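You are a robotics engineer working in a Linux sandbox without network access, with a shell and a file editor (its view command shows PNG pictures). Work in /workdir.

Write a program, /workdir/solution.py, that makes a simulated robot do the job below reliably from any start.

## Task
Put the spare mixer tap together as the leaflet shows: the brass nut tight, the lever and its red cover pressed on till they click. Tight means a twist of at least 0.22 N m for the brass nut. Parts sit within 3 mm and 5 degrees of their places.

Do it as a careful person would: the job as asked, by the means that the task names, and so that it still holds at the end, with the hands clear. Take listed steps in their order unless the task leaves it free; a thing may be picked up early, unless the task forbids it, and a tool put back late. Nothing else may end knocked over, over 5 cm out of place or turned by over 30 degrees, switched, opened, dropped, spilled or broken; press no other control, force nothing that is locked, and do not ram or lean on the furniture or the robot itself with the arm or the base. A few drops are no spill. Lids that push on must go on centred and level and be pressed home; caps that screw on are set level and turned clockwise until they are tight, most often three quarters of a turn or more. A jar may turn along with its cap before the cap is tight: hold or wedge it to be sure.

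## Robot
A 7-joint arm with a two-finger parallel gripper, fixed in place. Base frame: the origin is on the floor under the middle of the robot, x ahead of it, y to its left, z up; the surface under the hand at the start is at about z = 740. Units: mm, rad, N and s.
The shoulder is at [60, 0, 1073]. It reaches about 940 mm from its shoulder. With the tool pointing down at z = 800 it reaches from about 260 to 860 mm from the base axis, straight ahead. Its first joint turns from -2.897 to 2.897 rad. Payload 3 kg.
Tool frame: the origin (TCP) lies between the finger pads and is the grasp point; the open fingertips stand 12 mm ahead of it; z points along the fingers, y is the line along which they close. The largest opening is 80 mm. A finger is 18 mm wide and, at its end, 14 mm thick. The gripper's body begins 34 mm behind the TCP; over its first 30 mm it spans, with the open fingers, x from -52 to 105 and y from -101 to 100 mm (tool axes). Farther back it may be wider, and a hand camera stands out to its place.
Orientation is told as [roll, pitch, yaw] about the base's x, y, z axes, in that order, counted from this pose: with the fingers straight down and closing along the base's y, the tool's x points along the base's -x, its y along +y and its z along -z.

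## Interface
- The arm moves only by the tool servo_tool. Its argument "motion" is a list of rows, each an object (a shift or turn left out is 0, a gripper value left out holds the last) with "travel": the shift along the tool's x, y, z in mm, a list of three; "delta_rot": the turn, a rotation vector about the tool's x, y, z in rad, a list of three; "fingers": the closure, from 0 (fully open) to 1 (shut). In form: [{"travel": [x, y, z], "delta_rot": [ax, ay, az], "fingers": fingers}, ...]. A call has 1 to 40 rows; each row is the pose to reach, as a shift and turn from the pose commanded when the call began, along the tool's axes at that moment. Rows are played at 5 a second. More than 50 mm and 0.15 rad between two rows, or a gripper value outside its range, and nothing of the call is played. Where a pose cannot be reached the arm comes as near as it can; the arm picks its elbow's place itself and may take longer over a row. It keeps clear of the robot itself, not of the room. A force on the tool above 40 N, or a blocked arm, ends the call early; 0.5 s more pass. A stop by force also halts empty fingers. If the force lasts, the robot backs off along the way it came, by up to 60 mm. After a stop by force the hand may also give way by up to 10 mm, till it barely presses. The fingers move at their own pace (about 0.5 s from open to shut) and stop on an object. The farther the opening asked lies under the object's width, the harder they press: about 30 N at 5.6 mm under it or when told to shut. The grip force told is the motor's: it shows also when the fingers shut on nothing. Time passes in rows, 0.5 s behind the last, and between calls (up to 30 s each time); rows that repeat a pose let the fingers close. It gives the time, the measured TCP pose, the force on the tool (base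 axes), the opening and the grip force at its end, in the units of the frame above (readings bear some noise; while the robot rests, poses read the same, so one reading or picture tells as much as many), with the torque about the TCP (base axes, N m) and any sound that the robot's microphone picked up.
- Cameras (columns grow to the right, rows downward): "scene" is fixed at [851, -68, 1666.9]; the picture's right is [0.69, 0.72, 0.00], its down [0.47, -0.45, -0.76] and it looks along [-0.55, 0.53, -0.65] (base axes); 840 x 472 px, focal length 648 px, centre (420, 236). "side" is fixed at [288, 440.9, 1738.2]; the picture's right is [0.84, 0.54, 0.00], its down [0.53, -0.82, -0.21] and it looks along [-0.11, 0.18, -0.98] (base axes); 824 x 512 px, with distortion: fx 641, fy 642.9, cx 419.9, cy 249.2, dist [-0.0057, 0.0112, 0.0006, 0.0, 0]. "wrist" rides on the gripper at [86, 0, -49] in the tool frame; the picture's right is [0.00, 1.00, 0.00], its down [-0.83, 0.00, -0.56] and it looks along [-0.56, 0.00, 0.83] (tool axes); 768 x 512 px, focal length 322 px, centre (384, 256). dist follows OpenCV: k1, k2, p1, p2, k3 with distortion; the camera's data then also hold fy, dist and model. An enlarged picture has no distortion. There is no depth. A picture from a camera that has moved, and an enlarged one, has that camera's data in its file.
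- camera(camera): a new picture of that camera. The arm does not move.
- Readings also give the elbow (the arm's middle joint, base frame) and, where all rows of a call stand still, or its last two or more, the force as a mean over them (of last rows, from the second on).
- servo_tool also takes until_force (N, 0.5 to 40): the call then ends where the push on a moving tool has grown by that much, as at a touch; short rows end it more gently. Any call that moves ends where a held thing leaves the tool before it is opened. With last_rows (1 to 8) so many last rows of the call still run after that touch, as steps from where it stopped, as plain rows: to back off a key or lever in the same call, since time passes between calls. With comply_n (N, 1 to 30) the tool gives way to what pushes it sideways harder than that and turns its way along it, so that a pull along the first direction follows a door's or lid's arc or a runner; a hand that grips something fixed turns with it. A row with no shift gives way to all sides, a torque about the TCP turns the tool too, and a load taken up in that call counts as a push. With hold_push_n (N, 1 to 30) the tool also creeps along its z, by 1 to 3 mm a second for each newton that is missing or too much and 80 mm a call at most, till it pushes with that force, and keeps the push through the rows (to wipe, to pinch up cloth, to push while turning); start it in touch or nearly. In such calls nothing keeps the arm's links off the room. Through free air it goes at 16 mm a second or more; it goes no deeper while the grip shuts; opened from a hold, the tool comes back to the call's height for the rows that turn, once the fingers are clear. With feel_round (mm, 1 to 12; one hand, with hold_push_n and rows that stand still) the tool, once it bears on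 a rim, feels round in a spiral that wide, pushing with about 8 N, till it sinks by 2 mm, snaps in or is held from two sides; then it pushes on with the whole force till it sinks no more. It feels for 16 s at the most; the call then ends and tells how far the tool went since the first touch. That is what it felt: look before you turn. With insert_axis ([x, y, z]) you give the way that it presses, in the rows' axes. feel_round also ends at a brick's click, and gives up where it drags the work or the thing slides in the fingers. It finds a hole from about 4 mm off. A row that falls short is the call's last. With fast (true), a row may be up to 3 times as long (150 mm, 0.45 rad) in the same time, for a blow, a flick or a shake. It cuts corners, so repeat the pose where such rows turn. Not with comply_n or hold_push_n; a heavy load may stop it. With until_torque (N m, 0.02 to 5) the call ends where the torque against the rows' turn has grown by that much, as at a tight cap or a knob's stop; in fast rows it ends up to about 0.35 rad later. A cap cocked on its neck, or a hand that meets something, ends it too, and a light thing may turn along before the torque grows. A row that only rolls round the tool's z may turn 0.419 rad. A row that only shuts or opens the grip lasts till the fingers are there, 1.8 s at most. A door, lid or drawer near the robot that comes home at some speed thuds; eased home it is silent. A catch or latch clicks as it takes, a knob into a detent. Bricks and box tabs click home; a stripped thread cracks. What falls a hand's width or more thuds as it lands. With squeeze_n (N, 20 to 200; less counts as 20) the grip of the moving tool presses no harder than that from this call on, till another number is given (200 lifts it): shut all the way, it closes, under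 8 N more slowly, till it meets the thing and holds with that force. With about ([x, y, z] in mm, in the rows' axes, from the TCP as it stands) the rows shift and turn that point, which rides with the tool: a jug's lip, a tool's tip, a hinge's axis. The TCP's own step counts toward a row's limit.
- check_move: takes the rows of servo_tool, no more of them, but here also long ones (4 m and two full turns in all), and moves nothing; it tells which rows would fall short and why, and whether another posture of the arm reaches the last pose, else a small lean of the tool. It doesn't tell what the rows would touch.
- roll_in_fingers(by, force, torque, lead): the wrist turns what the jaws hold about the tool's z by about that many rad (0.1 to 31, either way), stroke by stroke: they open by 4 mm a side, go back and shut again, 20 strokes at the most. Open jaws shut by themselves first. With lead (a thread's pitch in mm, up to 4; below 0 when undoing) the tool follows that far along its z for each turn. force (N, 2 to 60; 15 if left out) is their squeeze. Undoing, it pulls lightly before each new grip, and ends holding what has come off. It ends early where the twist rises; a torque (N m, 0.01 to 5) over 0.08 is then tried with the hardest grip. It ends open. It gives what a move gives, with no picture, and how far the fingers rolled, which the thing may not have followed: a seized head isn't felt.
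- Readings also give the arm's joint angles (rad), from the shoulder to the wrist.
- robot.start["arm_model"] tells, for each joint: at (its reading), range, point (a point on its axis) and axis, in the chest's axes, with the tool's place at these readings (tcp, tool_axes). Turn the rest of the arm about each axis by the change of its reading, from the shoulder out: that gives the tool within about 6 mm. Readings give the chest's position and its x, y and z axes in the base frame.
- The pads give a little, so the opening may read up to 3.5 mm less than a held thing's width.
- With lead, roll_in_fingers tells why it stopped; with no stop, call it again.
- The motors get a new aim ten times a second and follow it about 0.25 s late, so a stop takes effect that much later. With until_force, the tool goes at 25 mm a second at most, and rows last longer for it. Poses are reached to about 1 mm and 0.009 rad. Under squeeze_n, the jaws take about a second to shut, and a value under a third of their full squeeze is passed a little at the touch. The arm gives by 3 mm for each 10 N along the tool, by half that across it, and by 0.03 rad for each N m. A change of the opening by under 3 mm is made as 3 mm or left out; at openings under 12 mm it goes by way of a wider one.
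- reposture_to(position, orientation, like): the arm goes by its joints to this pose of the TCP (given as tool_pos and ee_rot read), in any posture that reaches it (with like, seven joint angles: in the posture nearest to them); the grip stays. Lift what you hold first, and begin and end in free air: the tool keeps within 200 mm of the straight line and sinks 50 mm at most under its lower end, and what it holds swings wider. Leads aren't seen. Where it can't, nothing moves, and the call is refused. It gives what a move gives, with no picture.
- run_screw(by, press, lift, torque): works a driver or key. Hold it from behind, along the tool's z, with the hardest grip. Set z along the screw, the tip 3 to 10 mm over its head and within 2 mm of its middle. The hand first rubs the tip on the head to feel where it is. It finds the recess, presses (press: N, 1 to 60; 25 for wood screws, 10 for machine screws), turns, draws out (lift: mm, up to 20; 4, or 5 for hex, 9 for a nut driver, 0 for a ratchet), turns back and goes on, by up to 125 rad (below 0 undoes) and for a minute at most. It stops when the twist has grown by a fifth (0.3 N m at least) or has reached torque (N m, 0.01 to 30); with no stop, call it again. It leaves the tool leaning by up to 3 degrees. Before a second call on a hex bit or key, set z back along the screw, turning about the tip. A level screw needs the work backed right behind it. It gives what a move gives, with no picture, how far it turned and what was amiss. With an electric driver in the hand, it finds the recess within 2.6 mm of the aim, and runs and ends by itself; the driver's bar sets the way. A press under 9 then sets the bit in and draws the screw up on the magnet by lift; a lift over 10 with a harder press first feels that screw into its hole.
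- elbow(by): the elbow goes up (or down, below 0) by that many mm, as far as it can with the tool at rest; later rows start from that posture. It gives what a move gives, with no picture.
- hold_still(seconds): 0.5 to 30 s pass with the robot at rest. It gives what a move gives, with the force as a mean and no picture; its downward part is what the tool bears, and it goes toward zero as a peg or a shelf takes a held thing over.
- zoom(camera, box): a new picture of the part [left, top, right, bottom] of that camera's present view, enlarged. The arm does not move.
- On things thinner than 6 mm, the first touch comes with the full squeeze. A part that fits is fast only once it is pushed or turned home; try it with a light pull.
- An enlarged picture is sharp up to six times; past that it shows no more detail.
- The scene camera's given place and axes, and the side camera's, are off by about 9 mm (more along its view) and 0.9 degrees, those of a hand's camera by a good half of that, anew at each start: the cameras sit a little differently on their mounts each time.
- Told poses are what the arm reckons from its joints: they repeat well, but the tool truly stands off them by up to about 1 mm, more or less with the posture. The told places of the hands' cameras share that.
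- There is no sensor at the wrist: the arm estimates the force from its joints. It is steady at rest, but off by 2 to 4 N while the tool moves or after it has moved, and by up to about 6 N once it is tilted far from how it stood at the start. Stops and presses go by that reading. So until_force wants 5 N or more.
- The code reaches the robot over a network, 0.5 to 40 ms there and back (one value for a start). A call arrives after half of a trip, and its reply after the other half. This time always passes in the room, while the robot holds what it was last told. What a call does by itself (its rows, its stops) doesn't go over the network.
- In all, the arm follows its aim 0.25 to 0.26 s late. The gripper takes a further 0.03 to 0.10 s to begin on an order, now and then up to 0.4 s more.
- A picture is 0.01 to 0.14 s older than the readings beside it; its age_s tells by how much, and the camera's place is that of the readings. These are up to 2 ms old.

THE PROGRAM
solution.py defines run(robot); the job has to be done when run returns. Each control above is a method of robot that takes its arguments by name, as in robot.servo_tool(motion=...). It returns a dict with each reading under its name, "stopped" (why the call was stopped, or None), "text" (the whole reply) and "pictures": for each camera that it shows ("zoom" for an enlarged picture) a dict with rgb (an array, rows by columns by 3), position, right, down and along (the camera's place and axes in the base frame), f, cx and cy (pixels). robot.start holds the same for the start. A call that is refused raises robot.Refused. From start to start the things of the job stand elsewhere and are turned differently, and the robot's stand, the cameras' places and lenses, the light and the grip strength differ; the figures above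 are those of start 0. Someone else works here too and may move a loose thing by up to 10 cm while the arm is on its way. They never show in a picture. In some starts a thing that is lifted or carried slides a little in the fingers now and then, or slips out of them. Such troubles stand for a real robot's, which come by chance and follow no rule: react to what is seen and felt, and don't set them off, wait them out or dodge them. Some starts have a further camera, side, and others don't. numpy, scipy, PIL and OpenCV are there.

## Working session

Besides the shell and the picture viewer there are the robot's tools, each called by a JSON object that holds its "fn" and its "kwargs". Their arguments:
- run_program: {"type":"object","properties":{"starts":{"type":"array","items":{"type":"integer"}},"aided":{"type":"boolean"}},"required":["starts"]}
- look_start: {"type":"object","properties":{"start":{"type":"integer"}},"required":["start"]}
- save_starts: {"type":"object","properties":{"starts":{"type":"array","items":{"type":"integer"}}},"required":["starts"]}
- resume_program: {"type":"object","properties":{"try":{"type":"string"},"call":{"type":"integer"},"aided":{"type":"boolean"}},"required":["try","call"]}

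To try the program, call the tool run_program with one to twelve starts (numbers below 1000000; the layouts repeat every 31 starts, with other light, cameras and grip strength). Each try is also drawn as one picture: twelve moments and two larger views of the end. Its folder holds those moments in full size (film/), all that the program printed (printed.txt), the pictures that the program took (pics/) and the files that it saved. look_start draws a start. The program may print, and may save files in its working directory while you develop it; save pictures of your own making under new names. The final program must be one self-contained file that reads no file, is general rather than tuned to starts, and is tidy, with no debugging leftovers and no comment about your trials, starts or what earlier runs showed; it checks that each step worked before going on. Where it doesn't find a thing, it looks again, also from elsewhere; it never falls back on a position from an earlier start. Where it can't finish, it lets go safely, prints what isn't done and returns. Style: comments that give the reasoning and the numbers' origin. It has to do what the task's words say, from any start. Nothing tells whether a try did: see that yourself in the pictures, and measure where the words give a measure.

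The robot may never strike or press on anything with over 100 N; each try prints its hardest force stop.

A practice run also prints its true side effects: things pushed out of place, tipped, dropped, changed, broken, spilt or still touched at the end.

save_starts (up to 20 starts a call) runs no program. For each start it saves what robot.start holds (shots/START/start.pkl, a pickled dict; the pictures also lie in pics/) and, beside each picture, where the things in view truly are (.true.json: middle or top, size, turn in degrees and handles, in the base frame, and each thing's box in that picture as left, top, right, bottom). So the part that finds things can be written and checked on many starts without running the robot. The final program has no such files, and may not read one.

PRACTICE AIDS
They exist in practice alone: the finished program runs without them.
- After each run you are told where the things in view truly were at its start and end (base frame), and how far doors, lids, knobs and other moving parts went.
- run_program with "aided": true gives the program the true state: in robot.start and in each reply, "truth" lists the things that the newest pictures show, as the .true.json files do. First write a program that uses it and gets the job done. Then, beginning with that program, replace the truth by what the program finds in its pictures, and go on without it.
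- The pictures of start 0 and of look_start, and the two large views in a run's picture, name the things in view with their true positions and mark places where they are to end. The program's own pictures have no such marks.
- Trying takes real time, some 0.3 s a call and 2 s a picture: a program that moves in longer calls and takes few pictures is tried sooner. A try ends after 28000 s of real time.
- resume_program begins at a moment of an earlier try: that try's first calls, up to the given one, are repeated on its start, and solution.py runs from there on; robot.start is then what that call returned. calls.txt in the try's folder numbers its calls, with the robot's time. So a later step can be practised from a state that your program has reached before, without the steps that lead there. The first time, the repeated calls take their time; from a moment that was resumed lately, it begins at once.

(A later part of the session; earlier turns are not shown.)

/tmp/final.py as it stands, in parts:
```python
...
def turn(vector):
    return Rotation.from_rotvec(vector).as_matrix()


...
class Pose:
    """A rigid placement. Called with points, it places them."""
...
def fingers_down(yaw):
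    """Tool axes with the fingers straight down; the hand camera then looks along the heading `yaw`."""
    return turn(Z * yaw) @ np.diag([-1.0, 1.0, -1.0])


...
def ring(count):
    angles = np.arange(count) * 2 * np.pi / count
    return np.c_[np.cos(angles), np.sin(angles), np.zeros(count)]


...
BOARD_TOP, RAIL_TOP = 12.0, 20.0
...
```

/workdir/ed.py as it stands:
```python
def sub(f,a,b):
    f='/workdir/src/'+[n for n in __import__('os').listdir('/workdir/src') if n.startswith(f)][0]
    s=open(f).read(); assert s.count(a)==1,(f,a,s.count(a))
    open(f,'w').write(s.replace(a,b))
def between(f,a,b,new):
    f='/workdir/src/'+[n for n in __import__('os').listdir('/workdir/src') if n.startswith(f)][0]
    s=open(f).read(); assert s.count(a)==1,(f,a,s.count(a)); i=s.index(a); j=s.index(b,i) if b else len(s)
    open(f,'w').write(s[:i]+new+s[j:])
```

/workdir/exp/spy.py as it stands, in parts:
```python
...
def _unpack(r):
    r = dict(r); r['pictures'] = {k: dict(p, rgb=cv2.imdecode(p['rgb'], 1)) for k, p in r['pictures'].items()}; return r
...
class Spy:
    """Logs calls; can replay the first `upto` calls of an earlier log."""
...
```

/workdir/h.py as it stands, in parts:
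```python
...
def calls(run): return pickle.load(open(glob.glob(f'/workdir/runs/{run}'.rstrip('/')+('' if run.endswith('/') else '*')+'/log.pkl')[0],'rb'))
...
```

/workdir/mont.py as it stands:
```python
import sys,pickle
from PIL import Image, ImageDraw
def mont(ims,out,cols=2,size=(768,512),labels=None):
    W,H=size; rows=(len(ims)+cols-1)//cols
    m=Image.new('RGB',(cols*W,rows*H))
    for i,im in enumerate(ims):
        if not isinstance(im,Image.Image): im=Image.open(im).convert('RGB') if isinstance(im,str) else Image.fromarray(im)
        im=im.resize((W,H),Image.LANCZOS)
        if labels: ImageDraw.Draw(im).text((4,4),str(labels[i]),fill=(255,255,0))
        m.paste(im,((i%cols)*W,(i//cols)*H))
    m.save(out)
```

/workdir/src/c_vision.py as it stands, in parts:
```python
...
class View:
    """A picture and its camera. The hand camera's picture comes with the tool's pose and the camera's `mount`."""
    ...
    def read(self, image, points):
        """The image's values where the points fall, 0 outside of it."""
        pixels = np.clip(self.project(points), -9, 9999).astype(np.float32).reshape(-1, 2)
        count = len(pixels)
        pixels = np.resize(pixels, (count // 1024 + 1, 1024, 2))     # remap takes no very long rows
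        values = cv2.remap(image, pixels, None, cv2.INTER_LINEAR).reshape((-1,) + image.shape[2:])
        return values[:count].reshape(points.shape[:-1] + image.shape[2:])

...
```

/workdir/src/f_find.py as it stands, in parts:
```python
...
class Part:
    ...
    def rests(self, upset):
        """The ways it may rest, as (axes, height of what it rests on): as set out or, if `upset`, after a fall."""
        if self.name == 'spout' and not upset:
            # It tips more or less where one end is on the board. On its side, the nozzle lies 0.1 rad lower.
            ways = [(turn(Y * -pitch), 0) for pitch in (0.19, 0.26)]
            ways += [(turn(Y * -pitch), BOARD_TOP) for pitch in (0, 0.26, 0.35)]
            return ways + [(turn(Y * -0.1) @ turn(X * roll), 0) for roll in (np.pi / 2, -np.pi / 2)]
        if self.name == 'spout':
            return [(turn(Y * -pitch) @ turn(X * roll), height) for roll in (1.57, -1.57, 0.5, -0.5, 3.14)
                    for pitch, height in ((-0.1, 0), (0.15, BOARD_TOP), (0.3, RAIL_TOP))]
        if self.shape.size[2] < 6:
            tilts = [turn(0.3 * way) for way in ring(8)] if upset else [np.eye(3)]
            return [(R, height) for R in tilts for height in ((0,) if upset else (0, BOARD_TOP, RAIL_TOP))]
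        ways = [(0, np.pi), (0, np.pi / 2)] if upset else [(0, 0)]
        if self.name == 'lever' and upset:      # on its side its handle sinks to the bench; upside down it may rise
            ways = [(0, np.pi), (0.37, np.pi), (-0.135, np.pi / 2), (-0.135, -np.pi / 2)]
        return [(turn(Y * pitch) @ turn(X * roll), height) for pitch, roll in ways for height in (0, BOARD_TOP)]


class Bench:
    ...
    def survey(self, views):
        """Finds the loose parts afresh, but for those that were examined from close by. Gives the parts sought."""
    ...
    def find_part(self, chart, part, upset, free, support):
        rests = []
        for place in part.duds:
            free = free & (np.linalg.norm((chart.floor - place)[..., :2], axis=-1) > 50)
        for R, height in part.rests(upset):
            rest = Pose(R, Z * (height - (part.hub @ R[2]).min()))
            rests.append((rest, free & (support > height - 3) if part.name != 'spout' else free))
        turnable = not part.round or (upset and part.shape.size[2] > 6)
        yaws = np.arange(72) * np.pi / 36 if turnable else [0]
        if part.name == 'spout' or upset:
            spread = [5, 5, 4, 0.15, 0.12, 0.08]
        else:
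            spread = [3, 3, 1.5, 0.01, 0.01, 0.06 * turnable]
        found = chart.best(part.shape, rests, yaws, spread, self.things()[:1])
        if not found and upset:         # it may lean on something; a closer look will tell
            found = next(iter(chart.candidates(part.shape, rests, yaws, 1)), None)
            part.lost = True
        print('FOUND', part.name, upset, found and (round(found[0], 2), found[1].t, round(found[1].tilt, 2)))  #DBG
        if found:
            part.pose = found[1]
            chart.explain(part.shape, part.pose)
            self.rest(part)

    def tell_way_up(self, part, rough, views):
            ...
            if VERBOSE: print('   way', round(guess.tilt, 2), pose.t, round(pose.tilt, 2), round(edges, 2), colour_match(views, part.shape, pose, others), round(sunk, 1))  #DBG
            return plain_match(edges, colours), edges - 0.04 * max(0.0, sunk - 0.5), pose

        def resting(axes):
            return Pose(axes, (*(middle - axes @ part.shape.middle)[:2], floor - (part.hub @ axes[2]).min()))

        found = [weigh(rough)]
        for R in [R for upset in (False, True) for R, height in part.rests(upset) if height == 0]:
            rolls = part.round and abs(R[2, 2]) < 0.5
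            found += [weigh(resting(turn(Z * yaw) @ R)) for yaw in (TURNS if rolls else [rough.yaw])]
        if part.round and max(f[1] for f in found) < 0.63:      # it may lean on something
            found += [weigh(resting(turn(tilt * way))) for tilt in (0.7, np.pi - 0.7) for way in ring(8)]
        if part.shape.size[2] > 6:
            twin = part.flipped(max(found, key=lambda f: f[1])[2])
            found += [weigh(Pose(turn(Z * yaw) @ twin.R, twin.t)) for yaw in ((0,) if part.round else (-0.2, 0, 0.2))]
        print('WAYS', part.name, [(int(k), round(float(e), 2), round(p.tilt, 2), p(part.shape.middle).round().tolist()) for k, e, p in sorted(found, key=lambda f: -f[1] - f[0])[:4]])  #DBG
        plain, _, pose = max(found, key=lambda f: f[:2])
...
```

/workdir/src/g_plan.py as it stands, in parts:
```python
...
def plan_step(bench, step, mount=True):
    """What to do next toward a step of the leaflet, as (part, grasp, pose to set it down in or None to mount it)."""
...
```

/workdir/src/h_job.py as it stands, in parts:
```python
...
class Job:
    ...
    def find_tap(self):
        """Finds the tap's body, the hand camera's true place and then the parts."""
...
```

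```bash
cd /workdir && cat src/b_shapes.py; cat t90.py; cat exp/spy.py; cat mk.sh
```

```text
# ------------------------------------------------------------------------------------------------ shapes

class Turned:
    """A solid of revolution.

    `outline` runs (radius, height) from the bottom outward, up and back in. `rims` are the indices of the
    corners that show as a crisp circle.
    """
    CELL = 0.25

    def __init__(self, outline, stuff, rims=(), at=(0, 0, 0), axis=Z):
        self.outline, self.stuff, self.rims = np.array(outline, float), stuff, rims
        self.frame = Pose(turn_onto(Z, axis), at)
        self.low = self.outline[:, 1].min()
        cells = (self.outline - [0, self.low]) / self.CELL
        self.section = np.zeros(np.ceil(cells.max(0)[::-1]).astype(int) + 2, np.uint8)
        cv2.fillPoly(self.section, [np.round(cells).astype(np.int32)], 1)
        self.section = cv2.erode(self.section, None)        # so that a grazing line of sight passes

    def faces(self):
        """Each piece of the outline with its outward normal, as (radial, axial)."""
        for a, b in zip(self.outline, np.roll(self.outline, -1, 0)):
            if a[0] + b[0] > 0:
                yield a, b, unit([b[1] - a[1], a[0] - b[0]])

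    def holds(self, points):
        q = self.frame.inv()(points)
        col = np.round(np.hypot(q[..., 0], q[..., 1]) / self.CELL).astype(int)
        row = np.round((q[..., 2] - self.low) / self.CELL).astype(int)
        rows, cols = self.section.shape
        return (row >= 0) & (self.section[np.clip(row, 0, rows - 1), np.minimum(col, cols - 1)] > 0)

    def skin(self, step):
        points, normals = [], []
        for a, b, n in self.faces():
            count = max(1, round(np.linalg.norm(b - a) / step))
            for r, h in a + np.outer((np.arange(count) + 0.5) / count, b - a):
                out = ring(max(6, round(2 * np.pi * r / step)))
                points.append(r * out + h * Z)
                normals.append(n[0] * out + n[1] * Z)
        return self.frame(np.vstack(points)), np.vstack(normals) @ self.frame.R.T

    def edges(self, eye, up, step):
        """Points on the edges that a camera at `eye` may see, and the edges' directions there."""
        eye, up = self.frame.inv()(eye), up @ self.frame.R
        points, along = [np.zeros((0, 3))], [np.zeros((0, 3))]
        for r, h in self.outline[list(self.rims)]:
            out = ring(max(16, round(2 * np.pi * r / step)))
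            points.append(r * out + h * Z)
            along.append(np.cross(Z, out))
        for a, b, n in self.faces():
            length = np.linalg.norm(b - a)
            if n[0] < 0.9 or length < 4:
                continue
            out = ring(360)
            normals = n[0] * out + n[1] * Z
            to_eye = unit(eye - (a[0] + b[0]) / 2 * out - (a[1] + b[1]) / 2 * Z)
            facing = (normals * to_eye).sum(1)
            lines = np.sign(facing) != np.sign(np.roll(facing, 1))
            if self.stuff == 'chrome':
                # Chrome mirrors the bench below the horizon and the room above it. That border is sharper
                # than the outline. The bench's edge lies about 0.1 rad under the true horizon.
                rise = (2 * facing[:, None] * normals - to_eye) @ up + 0.1
                lines |= (np.sign(rise) != np.sign(np.roll(rise, 1))) & (facing > 0.25) & (abs(up[2]) < 0.6)
            count = max(2, round(length / step))
            profile = a + np.outer((np.arange(count) + 0.5) / count, b - a)
            for o in out[lines]:
                points.append(np.outer(profile[:, 0], o) + np.outer(profile[:, 1], Z))
                along.append(np.tile(unit((b - a)[0] * o + (b - a)[1] * Z), (count, 1)))
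        return self.frame(np.vstack(points)), np.vstack(along) @ self.frame.R.T


class Block:
    """A box between two corners. Of its edges only those round its top are taken as crisp."""

    def __init__(self, low, high, stuff, frame=Pose(), rounding=0.0):
        self.half = (np.array(high, float) - low) / 2
        self.frame = frame @ Pose(t=np.array(low) + self.half)
        self.stuff, self.rounding = stuff, rounding

    def holds(self, points):
        return (abs(self.frame.inv()(points)) < self.half - 0.3 * self.rounding).all(-1)

    def distance(self, points):
        beyond = abs(self.frame.inv()(points)) - self.half
        return np.linalg.norm(np.maximum(beyond, 0), axis=-1) + np.minimum(beyond.max(-1), 0)

    def skin(self, step):
        points, normals = [], []
        for k, side in itertools.product(range(3), (-1, 1)):
            ticks = [np.linspace(-h, h, max(2, round(2 * h / step) + 1)) for h in self.half]
            ticks[k] = [side * self.half[k]]
            points.append(np.stack(np.meshgrid(*ticks), -1).reshape(-1, 3))
            normals.append(np.tile(side * np.eye(3)[k], (len(points[-1]), 1)))
        return self.frame(np.vstack(points)), np.vstack(normals) @ self.frame.R.T

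    def edges(self, eye, up, step):
        corners = (self.half - 0.3 * self.rounding) * [[-1, -1, 1], [1, -1, 1], [1, 1, 1], [-1, 1, 1]]
        return Lines(self.frame(np.stack([corners, np.roll(corners, -1, 0)], 1))).edges(eye, up, step)


class Lines:
    """Straight edges without a body."""

    def __init__(self, ends):
        self.ends = np.array(ends, float)

    def holds(self, points):
        return np.zeros(points.shape[:-1], bool)

    def edges(self, eye, up, step):
        """They are the same from everywhere; `eye` and `up` only match the solids' call."""
        points, along = [], []
        for a, b in self.ends:
            count = max(2, round(np.linalg.norm(b - a) / step))
            points.append(a + np.outer((np.arange(count) + 0.5) / count, b - a))
            along.append(np.tile(unit(b - a), (count, 1)))
        return np.vstack(points), np.vstack(along)


def ring(count):
    angles = np.arange(count) * 2 * np.pi / count
    return np.c_[np.cos(angles), np.sin(angles), np.zeros(count)]


def rod(start, end, radius, stuff):
    span = np.array(end, float) - start
    length = np.linalg.norm(span)
    return Turned([(0, 0), (radius, 0), (radius, length), (0, length)], stuff, at=start, axis=span)


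def washer(inner, outer, height, stuff):
    return Turned([(inner, 0), (outer, 0), (outer, height), (inner, height)], stuff, rims=(0, 1, 2, 3))


class Shape:
    """A rigid thing made of solids, with points spread over its surface."""
    SIGHT = np.r_[0.9:12:0.9, 12:60:2.4, 60:160:5]       # where a line of sight is tested for cover

    def __init__(self, *solids, step=3.0):
        self.solids = solids
        bodies = [s for s in solids if not isinstance(s, Lines)]
        skins = [s.skin(step) for s in bodies]
        points, normals = (np.vstack(v) for v in zip(*skins))
        stuff = np.concatenate([[s.stuff] * len(p) for s, (p, _) in zip(bodies, skins)])
        bare = ~self.holds(points + 0.8 * normals)
        self.points, self.normals, self.stuff = points[bare], normals[bare], stuff[bare]
        self.middle, self.size = (self.points.min(0) + self.points.max(0)) / 2, np.ptp(self.points, axis=0)

    def holds(self, points):
        return np.any([s.holds(points) for s in self.solids], 0)

    def hides(self, points, eye):
        return self.holds(points[:, None] + unit(eye - points)[:, None] * self.SIGHT[:, None]).any(1)

    def edges(self, eye, up, step):
        points, along = (np.vstack(v) for v in zip(*[s.edges(eye, up, step) for s in self.solids]))
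        seen = ~self.hides(points, eye)
        return points[seen], along[seen]


# The kit's sizes were measured with the hand camera. Each part's origin is the middle of its bottom face,
# z is up as it sits in the tap, and the spout's pipe and the lever's handle point along -x.
PLATE_TOP, POST_TOP = 10.0, 115.0
BODY = Shape(
    Turned([(0, PLATE_TOP), (20.55, PLATE_TOP), (20.55, 100), (20.55, 113.8), (17.85, 114), (17.85, 85), (0, 85)],
           'brass', rims=(2, 3, 4)),
    Block((-50, -50, 0), (50, 50, 10.6), 'dark', rounding=0.5),
    Block((-72, -12.2, 0), (-49.5, 12.2, 1.7), 'chrome'), Block((49.5, -12.2, 0), (72, 12.2, 1.7), 'chrome'), step=4.0)

SHAPES = {
    'base seal': Shape(washer(21.3, 28.45, 5, 'black')),
    'plinth ring': Shape(Turned([(21.3, 0), (29.8, 0), (28.1, 13.7), (21.3, 13.7)], 'chrome', rims=(0, 1, 2, 3))),
    'slip ring': Shape(washer(21.1, 28.1, 5, 'white')),
    'spout': Shape(
        Turned([(21.1, 0), (27.5, 0), (27.5, 55), (21.1, 55)], 'chrome', rims=(0, 1, 2, 3)),
        rod((-26, 0, 26), (-143, 0, 76.5), 9.8, 'chrome'), rod((-143, 0, 76.5), (-158, 0, 76), 9.8, 'chrome'),
        rod((-158, 0, 76), (-164, 0, 63), 9.8, 'chrome'), rod((-164, 0, 63), (-164, 0, 50), 9.8, 'chrome'),
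        Turned([(0, 40), (11.5, 40), (11.5, 51), (0, 51)], 'chrome', rims=(1, 2), at=(-164, 0, 0))),
    'cartridge': Shape(
        Turned([(0, 0), (16.5, 0), (17.4, 0.9), (17.4, 33.7), (0, 33.7)], 'blue', rims=(2, 3)),
        Turned([(0, 33.7), (11.55, 33.7), (11.55, 48.8), (10.5, 49.8), (0, 49.8)], 'white', rims=(1, 2)),
        Turned([(0, 49.8), (4.5, 49.8), (4.5, 66.8), (3.5, 67.8), (0, 67.8)], 'white', rims=(1, 3)), step=2.0),
    'brass nut': Shape(Turned([(21, 0), (24.85, 0), (24.85, 16), (24.2, 16.8), (12.25, 16.8), (12.25, 11.6),
                               (21, 11.6)], 'brass', rims=(0, 1, 3, 4, 5))),
    'dome cover': Shape(Turned([(26.5, 0), (28.7, 0), (28.7, 24), (27.3, 29), (24, 33), (18.5, 35.3), (12.7, 36.1),
                                (12.7, 33.8), (22, 31), (26.5, 24)], 'chrome', rims=(0, 1, 6))),
    'lever': Shape(
        Turned([(0, 0), (22, 0), (21, 22), (18, 25), (0, 25)], 'chrome', rims=(1, 2, 3)),
        Turned([(0, 25), (3.8, 25), (3.8, 30), (2.8, 31), (0, 31)], 'brass', rims=(3,)),
        Block((-80, -8.9, -6.5), (0, 8.9, 0), 'chrome', Pose(turn(Y * 0.18), (-18, 0, 20.8)), rounding=2.0), step=2.5),
    'red cover': Shape(Turned([(0, 7), (4.1, 7), (4.1, 0.5), (4.8, 0), (8.9, 0), (8.9, 9.8), (6, 13), (0, 13)], 'red',
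                              rims=(2, 4, 5, 6)), step=2.0),
}

LEAFLET = ('base seal', 'plinth ring', 'slip ring', 'spout', 'slip ring', 'cartridge', 'brass nut', 'dome cover',
           'lever', 'red cover')

# A place to grip: a cylinder by its middle, axis, half length and width. `offset` shifts it along the fingers'
# line, to take a ring by its wall. The rubber seal is only taken that way, as it goes oval in a grip across it.
# On a `flat` hold the fingers close within 0.45 rad of the part's y, which keeps them inside the friction cone.
Hold = namedtuple('Hold', 'middle axis half width offset flat', defaults=(0.0, False))

# How a part goes on: it is taken by its first hold with the TCP at one of `heights` over its bottom. Its bottom
# is then `over` the bench when it clears the tap, meets what guides it at `entry`, and is let go at `release`.
Recipe = namedtuple('Recipe', 'holds heights over entry release')
RECIPES = {
    'base seal': Recipe([Hold(Z * 2.5, Z, 2.5, 9, 23.9)], (14,), POST_TOP, POST_TOP, 110),
    # The hand's face lies 34 behind the TCP, so a ring can be carried only some 40 down the post.
    'plinth ring': Recipe([Hold(Z * 7, Z, 7, 58.5), Hold(Z * 7, Z, 7, 10, 24.1)], (14.5,), POST_TOP, POST_TOP, 72),
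    'slip ring': Recipe([Hold(Z * 2.5, Z, 2.5, 56.2), Hold(Z * 2.5, Z, 2.5, 9, 23.6)],
                        (9.5, 12.8), POST_TOP, POST_TOP, 77),
    'spout': Recipe([Hold(Z * 27.5, Z, 27.5, 55), Hold(np.array([-62, 0, 41.5]), unit([-117, 0, 50.5]), 24, 19.6)],
                    (48,), POST_TOP, POST_TOP, 36),
    'cartridge': Recipe([Hold(Z * 42, Z, 8, 23.1), Hold(Z * 17, Z, 16, 34.8)], (48,), POST_TOP, POST_TOP, 83),
    'brass nut': Recipe([Hold(Z * 8, Z, 8, 49.7)], (16,), 153, 124, 107),
    'dome cover': Recipe([Hold(Z * 12, Z, 12, 57.4)], (26,), 153, 124, 94),
    'lever': Recipe([Hold(Z * 11, Z, 11, 43), Hold(np.array([-60, 0, 25.1]), turn(Y * 0.18) @ X, 35, 17.8, flat=True),
                     Hold(Z * 28, Z, 3, 7.6)], (18,), 153, 153, 130),
    'red cover': Recipe([Hold(Z * 5, Z, 5, 17.8)], (14,), 167, 167, 157),
}
# Where each part's bottom ends up over the bench, in the leaflet's order: the sum of the heights below it.
SEATS = (12, 17, 31.8, 37, 93, 85, 106.7, 97.2, 136.4, 161.4)

# What else stands on the bench. The rings start on the board's rail, the spout at times on its two pegs.
BOARD_TOP, RAIL_TOP = 12.0, 20.0
BOARD = Shape(Block((-85, -135, 0), (85, 135, BOARD_TOP), 'dark'),
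              Block((37, -120, BOARD_TOP), (53, 120, RAIL_TOP), 'dark'),
              Turned([(0, 12), (19, 12), (19, 52), (0, 52)], 'dark', rims=(2,), at=(-45, -90, 0)),
              Turned([(0, 12), (9, 12), (9, 52), (0, 52)], 'dark', rims=(2,), at=(-45, 74, 0)), step=5.0)
POT = Shape(Turned([(0, 0), (27.5, 0), (27.5, 95), (25, 95), (25, 4), (0, 4)], 'teal', rims=(1, 2, 3)), step=5.0)
KNOB = Shape(Turned([(0, 0), (7, 2), (12, 9), (12, 16), (7, 23), (0, 25)], 'teal'), step=4.0)


def finger_edges(opening):
    """The crisp edges of both fingers as the hand camera sees them, in the tool frame."""
    ends = np.array([[(7.6, 1.5, 10.1), (7.6, 13, 10.1)],         # outline of the tip
                     [(8.4, 9.3, -5), (7.7, 9.6, 8.5)],           # black pad against white finger
                     [(-8.7, 0.8, -5.7), (-8.7, 7.3, -5.7)],      # far edge of the pad's back
                     [(-8.7, -0.1, -5), (-8.7, -0.1, 0)],         # far edge of the pad's face
                     [(-7.5, 8.05, -5.9), (7, 8.05, -5.9)]])      # pad's back against the finger
    ends = ends + [0, opening / 2, 0]
    return Lines(np.vstack([ends, ends * [1, -1, 1]]))


def finger_blocks(opening):
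    """Pads and shanks of both fingers in the tool frame: 18 wide, 14 thick, ending 12 past the TCP."""
    blocks = []
    for side in (1, -1):
        for inner, outer, half, back, front in ((0, 14.5, 9, -7, 12), (8, 26, 10.5, -36, -7)):
            y = sorted(side * (opening / 2 + np.array([inner, outer])))
            blocks.append(Block((-half, y[0], back), (half, y[1], front), 'black'))
    return blocks
import pickle,time,glob,json,sys,os,io,contextlib
for _f in sorted(glob.glob('/workdir/src/[a-k]_*.py')): exec(compile(open(_f).read(),_f,'exec'))
exec(open('/workdir/exp/spy.py').read())
def pics(C): 
    out={}; w=80
    for n,(name,k,r) in enumerate(C):
        if 'tool_pos' in r: T=Pose(Rotation.from_euler('xyz', r['ee_rot']).as_matrix() @ fingers_down(0),r['tool_pos'])
        if name in('zoom','camera'): out[n]=dict(list(_unpack(r)['pictures'].values())[0],tool=T)
    return out
spy=Spy(None,'041_start28',10**6); spy.quiet=True; job=Job(spy)
with contextlib.redirect_stdout(io.StringIO()): job.find_tap()
B=job.bench; P=pics(spy.old)
for k in range(7):
    p=B.parts[k]; p.fitted=True; p.pose=B.tap.shifted(Z*SEATS[k])
B.parts[7].pose=None; B.parts[7].lost=True
VERBOSE=True
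views=[View(P[n],job.arm.bench,job.arm.mount) for n in (387,389,391,393,395,397,403,405,408,410,413,415,417)[:int(sys.argv[1])]]
fp=Bench.find_part
def fp2(s,chart,part,upset,free,support):
    if part.name=='dome cover' and upset:
        R=turn(X*np.pi); rest=Pose(R,Z*-(part.hub@R[2]).min())
        print('upside', [(round(a,2),b.t) for a,b in chart.candidates(part.shape,[(rest,free)],[0],8)])
        pts,st,w=marks(part.shape,rest); print(pts[:48].round(0)[::4])
        at=np.array([617,544,740])
        for k in (0,4,8,12): print([round(float(x),2) for x in shared_likeness(views,'chrome',pts[k::16]+at)])
        print(shared_likeness(views,'chrome',pts[:48]+at).mean(),shared_likeness(views,'chrome',pts[48:]+at).mean())
        print(fit([views[i] for i in (4,5)],part.shape,Pose(R,at+rest.t),[5,5,4,.15,.12,.08],np.eye(3),9)[1])
    return fp(s,chart,part,upset,free,support)
Bench.find_part=fp2
B.survey(views)


import pickle, time, glob, copy
np.set_printoptions(suppress=True, precision=2, linewidth=200)
def _pack(r):
    r = dict(r); r['pictures'] = {k: dict(p, rgb=cv2.imencode('.png', p['rgb'], [cv2.IMWRITE_PNG_COMPRESSION, 1])[1]) for k, p in r.get('pictures', {}).items()}; return r
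def _unpack(r):
    r = dict(r); r['pictures'] = {k: dict(p, rgb=cv2.imdecode(p['rgb'], 1)) for k, p in r['pictures'].items()}; return r
class ReplayOver(BaseException): pass
class Spy:
    """Logs calls; can replay the first `upto` calls of an earlier log."""
    def __init__(s, robot, replay=None, upto=0):
        s.r = robot; s.n = 0; s.quiet = False; s.upto = upto; s.Refused = robot.Refused if robot else KeyError
        s.old = pickle.load(open(glob.glob(f'/workdir/runs/{replay}*/log.pkl')[0], 'rb')) if replay else None
        s.start = _unpack(s.old[0][2]) if replay else robot.start
        s.log = [('start', {}, _pack(s.start))]; s.last = s.start
    def __getattr__(s, name):
        def call(**k):
            s.n += 1
            if s.n <= s.upto and s.n < len(s.old):
                if s.old[s.n][0] != name: print('REPLAY MISMATCH', s.n, name, s.old[s.n][0]); raise ReplayOver()
                s.log.append(s.old[s.n]); r = _unpack(s.old[s.n][2])
            else:
                if s.r is None: raise ReplayOver()
                try: r = getattr(s.r, name)(**k)
                except s.Refused as e:
                    s.n -= 1; print('REFUSED', name, e); raise
                s.log.append((name, k, _pack(r)))
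            s.last = r
            if s.quiet: return r
            if name in ('camera', 'zoom'): print(f'  [{s.n}] pic')
            elif name != 'check_move':
                known = ('clock','tool_pos','ee_rot','wrist_','gripper_','joint','elbow','chest')
                extra = ' | '.join(l for l in r['text'].split('\n') if not l.startswith(known + ('stops so far', 'mean force'))).replace("the force on the tool changed by as much as was asked; the commanded pose now lies on the row's line, as far along as the tool got", 'FORCE')
                o = ','.join(f'{a}={b}' for a, b in k.items() if a != 'motion')
                print(f"  [{s.n}] t{r['clock']} {len(k['motion']) if 'motion' in k else name} {o} {r['tool_pos']} {r['ee_rot']} F{r['wrist_force']} T{r['wrist_torque']} w{r['gripper_width']}/{r['gripper_force']} {extra}".replace(', ', ' '))
            else: print(f'  [{s.n}]', name, r['text'])
            return r
        return call
    def save(s): pickle.dump(s.log, open('log.pkl', 'wb'))
TN = {'screw cover': 'red cover', 'swivel spout': 'spout', 'spare tap lever': 'lever', 'tap cartridge': 'cartridge'}
cat src/[a-h]_*.py exp/spy.py exp/dev.py > solution.py; python -c "import ast;ast.parse(open('solution.py').read())"
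```

```bash
cd /workdir && grep -n "TURNS" src/*.py | head -3; sed -n 1,200p runs/045_start274/printed.txt | cut -c1-220 | sed -n 30,140p; cat t89.py
```

```text
src/a_base.py:21:TURNS = np.array(sorted(range(-8, 8), key=abs)) * np.pi / 8       # all round, the smallest first
src/f_find.py:328:            found += [weigh(resting(turn(Z * yaw) @ R)) for yaw in (TURNS if rolls else [rough.yaw])]
src/g_plan.py:220:                for pose in places(part, grasp, R, spots, TURNS - bearing(part.pose.t), later))
  [21] pic
  [22] t32.7 3  [172.5 658.6 914.4] [0.002 0.002 2.997] F[0.7 -1.0 -2.3] T[0.09 0.1 0.04] w56.0/0.1 
  [23] pic
TAP [180.17 668.01 740.35] 0.003850088532042965 0.8364427799528438 [-1.8   2.67  5.57]
FOUND slip ring False (np.float64(1.31), array([  9.41, 815.73, 759.78]), 0.0)
FOUND slip ring False (np.float64(1.28), array([  0.42, 726.21, 760.07]), 0.0)
FOUND base seal False (np.float64(1.28), array([ -8.53, 636.86, 759.75]), 0.0)
FOUND dome cover False (np.float64(1.19), array([228.54, 540.44, 739.53]), 0.0)
FOUND cartridge False (np.float64(1.11), array([286.04, 742.06, 739.37]), 0.0)
FOUND spout False (np.float64(1.18), array([-97.96, 645.89, 752.28]), 0.01)
FOUND lever False (np.float64(1.16), array([392.43, 711.15, 739.43]), 0.0)
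FOUND plinth ring False (np.float64(1.26), array([288.39, 664.03, 739.69]), 0.0)
FOUND brass nut False (np.float64(1.2), array([184.27, 786.94, 739.63]), 0.0)
FOUND red cover False (np.float64(1.18), array([491.53, 489.83, 739.75]), 0.0)
===== 0 base seal mount [  6.19 -23.09  14.  ] 25
  [24] t65.2 10  [-2.6 613.5 834.4] [0.0 0.0 -2.875] F[0.5 -0.8 -1.5] T[0.04 -0.09 -0.02] w25.0/0.0 
      miss [-0.35 -0.3   0.4 ] [0.   0.   0.94]
  [25] t66.2 elbow by=400 [-2.6 613.4 834.6] [0.0 -0.002 -2.875] F[0.8 -0.5 -0.7] T[0.0 0.05 -0.05] w25.0/0.0 out of reach approached as far as the arm can: row 1
  [26] pic
AGAIN base seal [ -9.14 637.26 760.1 ] [-0.61  0.39  0.1 ] [ 0. -0. -0.] 0.88 0.9961317181587219
  [27] t67.7 3  [-2.5 614.5 818.7] [0.0 -0.002 -2.875] F[0.1 -0.7 0.2] T[0.16 0.09 0.04] w25.0/0.0 
      miss [ 0.36  0.3  -0.3 ] [-0.53  1.93  0.94]
  [28] t70.6 12 until_force=6.0 [-2.3 614.1 777.1] [0.0 -0.002 -2.875] F[0.9 -1.3 1.3] T[0.22 0.14 -0.06] w25.0/0.0 
      miss [ 0.56 -0.1   0.1 ] [-0.53  1.93  0.94]
  [29] t71.5 2 until_force=6.0 [-3.1 613.8 774.0] [-0.004 0.007 -2.876] F[-0.3 -0.7 0.0] T[0.1 -0.02 -0.06] w25.0/0.1 
      miss [-0.24 -0.4  -0.  ] [ 5.7  -5.7  -0.04]
  [30] t72.4 2 until_force=6.0 [-2.9 614.0 774.1] [0.0 -0.002 -2.876] F[-0.8 -0.2 -0.3] T[0.07 -0.14 -0.03] w25.0/0.0 
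      miss [-0.04 -0.2   0.1 ] [-0.53  1.93 -0.06]
  [31] t73.7 3 squeeze_n=60 [-2.9 613.9 774.1] [0.0 -0.002 -2.876] F[-0.8 -0.3 -0.3] T[0.07 -0.14 -0.04] w7.7/23.8 
  [32] t75.6 7 until_force=20 [-3.0 614.0 789.6] [0.0 -0.002 -2.876] F[0.6 -1.1 -0.8] T[0.12 -0.13 -0.09] w7.5/24.2 
      miss [-0.1  0.1 -0.5] [0. 0. 0.]
  [33] t80.1 26  [120.0 664.6 884.3] [0.003 0.005 1.831] F[0.1 -1.9 -1.4] T[0.08 -0.02 0.05] w0.0/18.1 heard: thud | stopped in row 21: the held thing left the tool; the commanded pose is now the measured one
      miss [-36.64  -7.65   0.95] [ -5.16   2.81 438.18]
TROUBLE the base seal slipped in the fingers
Trying again, as the base seal slipped in the fingers.
  [34] t81.4 3  [120.0 664.6 884.3] [0.003 0.005 1.831] F[-0.3 -2.2 -1.1] T[0.17 -0.02 0.05] w25.0/0.0 
  [35] t83.5 8  [120.6 665.2 944.2] [0.003 0.005 1.831] F[0.4 -1.2 -1.6] T[0.13 -0.01 0.0] w25.0/0.1 
      miss [ 0.5   0.26 -0.1 ] [0. 0. 0.]
  [36] t86.9 14  [179.9 667.6 942.9] [0.001 0.0 0.496] F[0.6 -0.6 -0.2] T[0.08 0.16 0.0] w79.7/0.1 
      miss [-0.27 -0.41 -0.45] [0.88 0.47 3.19]
  [37] pic
  [38] t91.1 18  [180.0 668.9 943.6] [0.0 0.002 2.288] F[1.0 -0.6 -0.4] T[0.01 0.02 -0.03] w79.7/0.0 
      miss [-0.17  0.89  0.25] [-1.5  -1.32 -4.81]
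  [39] pic
SEAT base seal 2 [-0.14  0.08 -0.57] [ 0.09 -0.09 -0.  ] 0.23 0.00027365225832909346
SEAT base seal 2 [-0.88  0.32 95.87] [-16.17  -1.99  -0.28] 0.32 0.05854753777384758
SEAT base seal 2 [ 0.68  0.1  88.85] [-20.54   7.46   0.4 ] 0.27 0.059620000422000885
SEAT base seal 2 [-0.78 -0.63 85.87] [-2.4   1.55  0.04] 0.3 0.06952226161956787
SEAT base seal 2 [-0.48 -0.71 84.02] [-6.18  1.09  0.03] 0.29 0.056319497525691986
SEAT base seal 2 [ 1.22  0.67 80.12] [-3.73 -1.44 -0.21] 0.2 0.028833549469709396
SEAT base seal 2 [-0.14 -0.38 65.83] [-1.64  4.29  0.04] 0.15 0.03151600807905197
SEAT base seal 2 [ 0.08  0.84 56.5 ] [ 0.3  -1.82 -0.02] 0.15 0.014534199610352516
SEAT base seal 2 [ 0.02  0.23 48.69] [ 3.4   3.25 -0.06] 0.16 0.006473852787166834
SEAT base seal 2 [ 0.32  0.68 42.74] [ 4.17  2.53 -0.01] 0.17 0.006615457125008106
SEAT base seal 2 [-0.45  0.08 34.78] [ 2.73 -4.02  0.07] 0.17 0.0017514440696686506
SEAT base seal 2 [-0.16  0.84 30.76] [ 1.23 -1.48 -0.02] 0.2 0.001426681992597878
SEAT base seal 2 [ 0.13  0.38 28.91] [-5.12 -2.41 -0.01] 0.2 0.0005295739974826574
SEAT base seal 2 [-1.35  1.83 21.76] [-5.31  0.61  0.01] 0.17 0.0009229115676134825
SEAT base seal 2 [ 0.52  6.51 11.33] [ 5.09 -0.45 -0.06] 0.17 0.0020836610347032547
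SEAT base seal 2 [ 0.08  0.99 -0.58] [ 6.23 -1.91  0.01] 0.28 0.001513236085884273
SEAT base seal 2 [-0.63 -2.58 92.52] [51.18 -8.95  3.78] 0.29 0.0432279109954834
SEAT base seal 2 [-1.28  0.36 94.29] [26.24 33.09 -1.89] 0.29 0.06215107813477516
SEAT base seal 2 [ -5.02   3.77 100.79] [ 0.69 40.89  0.23] 0.27 0.05836419761180878
SEAT base seal 2 [-0.5  -0.4  93.54] [-33.73  27.91  -1.7 ] 0.3 0.04013688117265701
SEAT base seal 2 [-0.56  0.   93.77] [-43.94   2.07   0.71] 0.3 0.048340894281864166
SEAT base seal 2 [ 0.34 -0.62 92.81] [-33.68 -29.42   0.72] 0.3 0.058678317815065384
SEAT base seal 2 [-0.82 -0.19 95.69] [ -5.95 -39.45   1.94] 0.31 0.045741137117147446
SEAT base seal 2 [ 0.64  1.01 93.53] [ 39.01 -32.62  -2.03] 0.3 0.01292197685688734
  [40] t105.8 18  [-125.6 575.7 1080.2] [0.0 0.0 1.889] F[1.3 -1.8 -0.6] T[0.28 0.1 0.08] w79.7/0.0 
      miss [ 0.43 -1.04  0.2 ] [0.   0.   6.19]
  [41] pic
  [42] t107.9 8  [-14.9 428.8 1079.9] [0.007 -0.002 1.738] F[-0.6 -0.5 -2.4] T[0.08 -0.19 0.08] w79.7/0.0 
      miss [-0.27 -0.77 -0.1 ] [ 0.79  7.24 -4.81]
  [43] pic
  [44] t109.9 7  [137.0 429.3 1081.0] [-0.005 0.003 1.396] F[-1.0 -1.8 -0.6] T[0.04 -0.09 -0.04] w79.7/0.1 
      miss [-0.19  0.19  1.  ] [-3.83 -4.4   3.19]
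  [45] pic
  [46] t112.1 8  [174.7 635.3 1080.7] [0.0 0.0 1.389] F[0.1 -4.3 0.9] T[0.44 -0.03 0.01] w79.7/0.1 
      miss [ 0.33 -0.5   0.7 ] [ 0.    0.   -3.81]
  [47] pic
  [48] t114.9 11  [279.9 376.9 1079.8] [0.002 -0.009 1.042] F[0.5 -1.3 -0.9] T[0.15 -0.05 -0.03] w79.7/0.1 
      miss [ 0.25  0.27 -0.2 ] [ 8.78 -2.81 -0.81]
  [49] pic
  [50] t117.1 8  [435.3 475.9 1078.5] [-0.002 0.001 0.91] F[0.1 -1.8 -1.0] T[0.1 0.09 -0.12] w79.7/0.1 
      miss [-0.06  0.15 -1.5 ] [-2.02 -0.96  7.19]
  [51] pic
FOUND slip ring False (np.float64(1.29), array([  9.52, 815.98, 759.77]), 0.0)
FOUND slip ring False (np.float64(1.28), array([  0.51, 726.4 , 760.02]), 0.0)
FOUND base seal False None
FOUND dome cover False (np.float64(1.18), array([228.67, 540.24, 739.78]), 0.0)
FOUND cartridge False (np.float64(1.12), array([286.02, 741.7 , 739.83]), 0.0)
FOUND spout False (np.float64(1.2), array([-97.89, 645.97, 752.53]), 0.01)
FOUND lever False (np.float64(1.16), array([392.39, 710.96, 739.84]), 0.0)
FOUND plinth ring False (np.float64(1.25), array([288.44, 663.82, 740.07]), 0.0)
FOUND brass nut False (np.float64(1.2), array([184.35, 787.01, 739.57]), 0.0)
FOUND red cover False (np.float64(1.18), array([491.59, 489.86, 739.98]), 0.0)
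FOUND base seal True (np.float64(0.21), array([-229.51,  723.82,  747.88]), 0.3)
  [52] t141.3 18  [-51.4 679.8 1081.2] [-0.002 0.005 1.726] F[1.3 -2.5 -1.8] T[0.17 -0.11 0.1] w79.7/0.0 
      miss [0.71 3.02 1.2 ] [-4.62 -2.77 -8.96]
  [53] pic
  [54] t143.3 7  [-168.5 646.4 1080.7] [0.001 -0.002 1.913] F[1.8 0.0 -1.3] T[0.09 0.02 -0.03] w79.7/0.0 
      miss [-0.24 -0.51  0.7 ] [1.55 1.61 3.  ]
  [55] pic
WAYS base seal [(0, 0.43, 0.45, [-224.0, 721.0, 753.0]), (0, 0.42, 0.46, [-224.0, 721.0, 753.0]), (0, 0.42, 0.38, [-224.0, 722.0, 753.0]), (0, 0.41, 0.38, [-224.0, 722.0, 751.0])]
FOUND slip ring False (np.float64(1.29), array([  9.52, 815.98, 759.77]), 0.0)
FOUND slip ring False (np.float64(1.28), array([  0.51, 726.4 , 760.02]), 0.0)
FOUND base seal False None
FOUND dome cover False (np.float64(1.18), array([228.67, 540.24, 739.78]), 0.0)
FOUND cartridge False (np.float64(1.12), array([286.02, 741.7 , 739.83]), 0.0)
FOUND spout False (np.float64(1.2), array([-97.89, 645.97, 752.53]), 0.01)
FOUND lever False (np.float64(1.16), array([392.39, 710.96, 739.84]), 0.0)
from h import *
P=pics(calls('045_start274'))
ims=[P[n]['rgb'] for n in (41,45,47,75)]
im=np.vstack([np.hstack(ims[:2]),np.hstack(ims[2:])])
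cv2.imwrite('/tmp/a.png',im[...,::-1])
```

```bash
cd /workdir && sed -n 270,296p src/h_job.py; cat exp/dev.py; cat src/c_vision.py | sed -n 1,120p
```

```text
    def let_go(self, pose=None):
        """Opens the fingers and draws the hand back along its axis; `pose` is where a held part is left."""
        arm = self.arm
        opening = max(self.grasp.opening, arm.opening + 6 * (self.part is not None))
        arm.grip(opening)
        if arm.stopped:
            arm.shift(Z * 2)
            arm.grip(opening)
        if self.part is not None:
            self.part.pose, self.part = pose, None
        arm.go(arm.tool @ Pose(t=Z * -HOVER), stride=15)

    def set_down(self, pose):
        part, tool = self.part, pose @ self.held.inv()
        self.travel(tool.shifted(Z * 25))
        # The bench is hard and a stop comes 0.25 s late. So the part lands slowly, and the fingertips stay clear.
        spare = min(3.0, tool(finger_points(self.grasp.opening))[:, 2].min() - TABLE - 1.1)
        if self.approach(tool.shifted(Z * 3), stride=3) < 1.5 and not self.arm.stopped:
            self.approach(tool.shifted(Z * -spare), stride=1.2)
        pose = self.arm.tool @ self.held
        self.arm.shift(Z * 1.5)         # takes the touch's force off, so that the fingertips don't scrape as they open
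        # Unless it stands, or is the spout laid on its side, it may roll or topple and has to be looked for again.
        lies_still = part.name == 'spout' and abs(pose.tilt - np.pi / 2) < 0.25
        self.let_go(part.settled(pose) if part.tipped(pose) < 0.35 else pose if lies_still else None)

    def put_aside(self):

_run = run
REPLAY = (None, 0)
def run(robot):
    spy = Spy(robot, *REPLAY); t0 = time.time()
    try: _run(spy)
    except Exception:
        import traceback; print(traceback.format_exc())
    finally:
        spy.save(); print('real', time.time() - t0); print('=' * 2500)


# ---------------------------------------------------------------------------------------------- pictures

# The hand camera's place in the tool frame as the task gives it: columns are right, down and along.
MOUNT = Pose(turn(Y * -0.598) @ np.array([[0, -1, 0], [1, 0, 0], [0, 0, 1]]), (86, 0, -49))


def log_colours(rgb, blur):
    """Brightness, warmth (red over blue) and greenness. Light and colour cast only add constants to these."""
    c = np.log(cv2.GaussianBlur(rgb.astype(np.float32), (0, 0), blur) + 8)
    return np.dstack([c[..., :2].mean(2), c[..., 0] - c[..., 2], c[..., 1] - (c[..., 0] + c[..., 2]) / 2])


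def bench_colour(pictures):
    """The colour of the bench's light wood in one camera's pictures."""
    c = np.vstack([log_colours(p['rgb'], 1.0)[::4, ::4].reshape(-1, 3) for p in pictures])
    wood = (c[:, 0] > 4.2) & (abs(c[:, 1] - 0.8) < 0.4) & (abs(c[:, 2] - 0.07) < 0.1)
    return np.median(c[wood] if wood.mean() > 0.03 else c, 0)


def stuff_map(colours, stuff):
    """How much each pixel looks like the material, from 0 to 1. Colours are counted from the bench's.

    Measured (warmth, greenness): grey (-0.5, -0.04), brass (0.8 and more, 0.35), red (0.6, -0.55),
    blue (-1.5, -0.1), teal (-0.9, 0.4). Dark wood has the bench's hue and is 0.7 to 0.9 darker.
    """
    light, warm, green = np.moveaxis(colours, -1, 0)
    if stuff in ('chrome', 'white', 'black'):
        grey = ramp(warm, -0.17, -0.33) * ramp(warm, -1.05, -0.85) * ramp(abs(green + 0.04), 0.22, 0.14)
        return grey * {'chrome': ramp(light, -1.3, -0.8), 'white': ramp(light, -0.25, 0.15),
                       'black': ramp(light, -0.35, -0.7)}[stuff]
    if stuff == 'brass':
        return ramp(green, 0.09, 0.18) * ramp(warm, 0.05, 0.3)
    if stuff == 'red':
        return ramp(green, -0.18, -0.32) * ramp(warm, -0.2, 0.05)
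    if stuff == 'blue':
        return ramp(warm, -0.85, -1.1) * ramp(green, 0.15, 0.03)
    if stuff == 'teal':
        return ramp(green, 0.1, 0.2) * ramp(warm, -0.3, -0.5)
    wood = ramp(warm, -0.35, -0.2) * ramp(warm, 0.7, 0.5) * ramp(abs(green + 0.02), 0.18, 0.1)
    dark = np.maximum(ramp(light, -0.4, -0.65), ramp(green, -0.02, -0.045) * ramp(light, -0.05, -0.25))
    return wood * (dark if stuff == 'dark' else 1 - dark)


class View:
    """A picture and its camera. The hand camera's picture comes with the tool's pose and the camera's `mount`."""

    def __init__(self, picture, bench, mount=None, opening=80.0):
        self.rgb = picture['rgb']
        self.focal = picture['f']
        self.centre = np.array([picture['cx'], picture['cy']]) - 0.5
        self.colours = (log_colours(self.rgb, 0.8) - bench).astype(np.float32)
        self.maps = {}
        self.fingers, self.opening = [], opening
        if mount is None:
            self.camera = Pose(np.c_[picture['right'], picture['down'], picture['along']], picture['position'])
        else:
            self.tool = picture['tool']
            self.camera = self.tool @ mount
            self.fingers = finger_blocks(opening)

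    def project(self, points):
        q = self.camera.inv()(points)
        return self.centre + self.focal * q[..., :2] / np.maximum(q[..., 2:], 1e-3)

    def open_pixels(self):
        """1 where the picture shows the room, 0 where a finger is in the way."""
        if 'open' not in self.maps:
            mask = np.ones(self.rgb.shape[:2], np.float32)
            for block in self.fingers:
                corners = block.frame((block.half + 0.5) * list(itertools.product((-1, 1), repeat=3)))
                outline = cv2.convexHull(self.project(self.tool(corners)).astype(np.int32))
                cv2.fillConvexPoly(mask, outline, 0)
            self.maps['open'] = mask
        return self.maps['open']

    def read(self, image, points):
        """The image's values where the points fall, 0 outside of it."""
        pixels = np.clip(self.project(points), -9, 9999).astype(np.float32).reshape(-1, 2)
        count = len(pixels)
        pixels = np.resize(pixels, (count // 1024 + 1, 1024, 2))     # remap takes no very long rows
        values = cv2.remap(image, pixels, None, cv2.INTER_LINEAR).reshape((-1,) + image.shape[2:])
        return values[:count].reshape(points.shape[:-1] + image.shape[2:])

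    def likeness_map(self, stuff):
        if stuff not in self.maps:
            self.maps[stuff] = stuff_map(self.colours, stuff).astype(np.float32)
        return self.maps[stuff]

    def likeness(self, stuff, points):
        return self.read(self.likeness_map(stuff), points)

    def shows(self, points):
        """Which points fall inside the picture with no finger in front of them."""
        pixels = self.project(points)
        seen = ((pixels > 3) & (pixels < np.array(self.rgb.shape[1::-1]) - 4)).all(-1)
        if self.fingers:
            near, eye = self.tool.inv()(points), self.tool.inv()(self.camera.t)
            path = eye + unit(near - eye)[:, None] * np.arange(60.0, 130.0, 2.0)[:, None]
            before = np.arange(60.0, 130.0, 2.0) < np.linalg.norm(near - eye, axis=1)[:, None] - 1
            seen &= ~(np.any([b.holds(path) for b in self.fingers], 0) & before).any(1)
        return seen


def shared_likeness(views, stuff, points):
    """The likeness at points in space, as a mean over the views that show them."""
    shown = [v.read(v.open_pixels(), points) for v in views]
    total = sum(v.likeness(stuff, points) * s for v, s in zip(views, shown))
    return total / np.maximum(sum(shown), min(len(views), 1.5))


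# ------------------------------------------------------------------------------------------ edge fitting

SCATTER = norm.ppf(qmc.Halton(6, seed=0).random(3000) * 0.998 + 0.001)


class Clues:
    """The edges that one view shows near a model's edges.
```

```bash
cd /workdir && export OMP_NUM_THREADS=1 && python - <<'E'
import sys; sys.path.insert(0,'/workdir')
from ed import *
sub('f',"""        if self.shape.size[2] < 6:
            tilts = [turn(0.3 * way) for way in ring(8)] if upset else [np.eye(3)]
            return [(R, height) for R in tilts for height in ((0,) if upset else (0, BOARD_TOP, RAIL_TOP))]
""","""        if self.shape.size[2] < 6:      # a flat ring is the same on both faces; it may lean, or stand on its edge
            ways = ((0.3, 0), (np.pi / 2, 0)) if upset else ((0, 0), (0, BOARD_TOP), (0, RAIL_TOP))
            return [(turn(X * roll), height) for roll, height in ways]
""")
sub('f',"turnable = not part.round or (upset and part.shape.size[2] > 6)","turnable = upset or not part.round")
sub('f',"rolls = part.round and abs(R[2, 2]) < 0.5","rolls = part.round and abs(R[2, 2]) < 0.99")
E
cat > t93.py <<'E'
import pickle,time,glob,json,sys,os,io,contextlib
for _f in sorted(glob.glob('/workdir/src/[a-k]_*.py')): exec(compile(open(_f).read(),_f,'exec'))
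exec(open('/workdir/exp/spy.py').read())
def pics(C): 
    out={}; w=80
    for n,(name,k,r) in enumerate(C):
        if 'tool_pos' in r: T=Pose(Rotation.from_euler('xyz', r['ee_rot']).as_matrix() @ fingers_down(0),r['tool_pos'])
        if name in('zoom','camera'): out[n]=dict(list(_unpack(r)['pictures'].values())[0],tool=T)
    return out
spy=Spy(None,'045_start274',10**6); spy.quiet=True; job=Job(spy)
with contextlib.redirect_stdout(io.StringIO()): job.find_tap()
B=job.bench; P=pics(spy.old)
B.parts[0].pose=None; B.parts[0].lost=True
VERBOSE=False
views=[View(P[n],job.arm.bench,job.arm.mount) for n in (41,43,45,47,49,51)]
t=time.time(); B.survey(views); print(time.time()-t)
p=B.parts[0]; print(p.pose.t,p.pose.axis)
t=time.time()
try:
    part,g,place=plan_step(B,0); print(part.name,g.width,g.opening,g.rough,(part.pose@g.tool).t,(part.pose@g.tool).axis, place and (place.t,place.tilt))
except Stuck as e: print('stuck',e)
print(time.time()-t)
E
python t93.py
```

```text
FOUND slip ring False (np.float64(1.29), array([  9.52, 815.98, 759.77]), 0.0)
FOUND slip ring False (np.float64(1.28), array([  0.51, 726.4 , 760.02]), 0.0)
FOUND base seal False None
FOUND dome cover False (np.float64(1.18), array([228.67, 540.24, 739.78]), 0.0)
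FOUND cartridge False (np.float64(1.12), array([286.02, 741.7 , 739.83]), 0.0)
FOUND spout False (np.float64(1.2), array([-97.89, 645.97, 752.53]), 0.01)
FOUND lever False (np.float64(1.16), array([392.39, 710.96, 739.84]), 0.0)
FOUND plinth ring False (np.float64(1.25), array([288.44, 663.82, 740.07]), 0.0)
FOUND brass nut False (np.float64(1.2), array([184.35, 787.01, 739.57]), 0.0)
FOUND red cover False (np.float64(1.18), array([491.59, 489.86, 739.98]), 0.0)
FOUND base seal True (np.float64(0.99), array([390.09, 270.5 , 769.54]), 1.57)
19.857315063476562
[390.09 270.5  769.54] [-0.27 -0.96 -0.  ]
base seal 9 25 False [369.08 284.17 774.77] [-0.1  -0.37 -0.92] (array([364.04, 418.77, 768.45]), 1.5713165600425663)
8.479137897491455
```

```bash
cd /workdir && export OMP_NUM_THREADS=1 && sed -i 's/^VERBOSE=False/VERBOSE=False\nfp=Bench.find_part\ndef fp2(s,chart,part,upset,free,support):\n    global VERBOSE\n    VERBOSE=upset\n    return fp(s,chart,part,upset,free,support)\nBench.find_part=fp2/' t93.py && python t93.py | tail -16; cat > /tmp/m.py <<'E'
import sys; sys.path.insert(0,'/workdir')
from h import *
P=pics(calls('045_start274'))
ims=[P[n]['rgb'] for n in (41,43,45,47,49,51)]
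im=np.vstack([np.hstack(ims[:2]),np.hstack(ims[2:4]),np.hstack(ims[4:])])
cv2.imwrite('/tmp/a.png',im[...,::-1])
E
python /tmp/m.py
```

```text
FOUND slip ring False (np.float64(1.28), array([  0.51, 726.4 , 760.02]), 0.0)
FOUND base seal False None
FOUND dome cover False (np.float64(1.18), array([228.67, 540.24, 739.78]), 0.0)
FOUND cartridge False (np.float64(1.12), array([286.02, 741.7 , 739.83]), 0.0)
FOUND spout False (np.float64(1.2), array([-97.89, 645.97, 752.53]), 0.01)
FOUND lever False (np.float64(1.16), array([392.39, 710.96, 739.84]), 0.0)
FOUND plinth ring False (np.float64(1.25), array([288.44, 663.82, 740.07]), 0.0)
FOUND brass nut False (np.float64(1.2), array([184.35, 787.01, 739.57]), 0.0)
FOUND red cover False (np.float64(1.18), array([491.59, 489.86, 739.98]), 0.0)
   cand 0.65 [373.03 275.   768.8 ] 1.57 0.66 0.977423369884491 1
   cand 0.6 [390.09 270.5  769.54] 1.57 0.69 0.9311922192573547 1
FOUND base seal True (np.float64(0.99), array([390.09, 270.5 , 769.54]), 1.57)
16.735517263412476
[390.09 270.5  769.54] [-0.27 -0.96 -0.  ]
base seal 9 25 False [369.08 284.17 774.77] [-0.1  -0.37 -0.92] (array([364.04, 418.77, 768.45]), 1.5713165600425663)
7.843453407287598
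```

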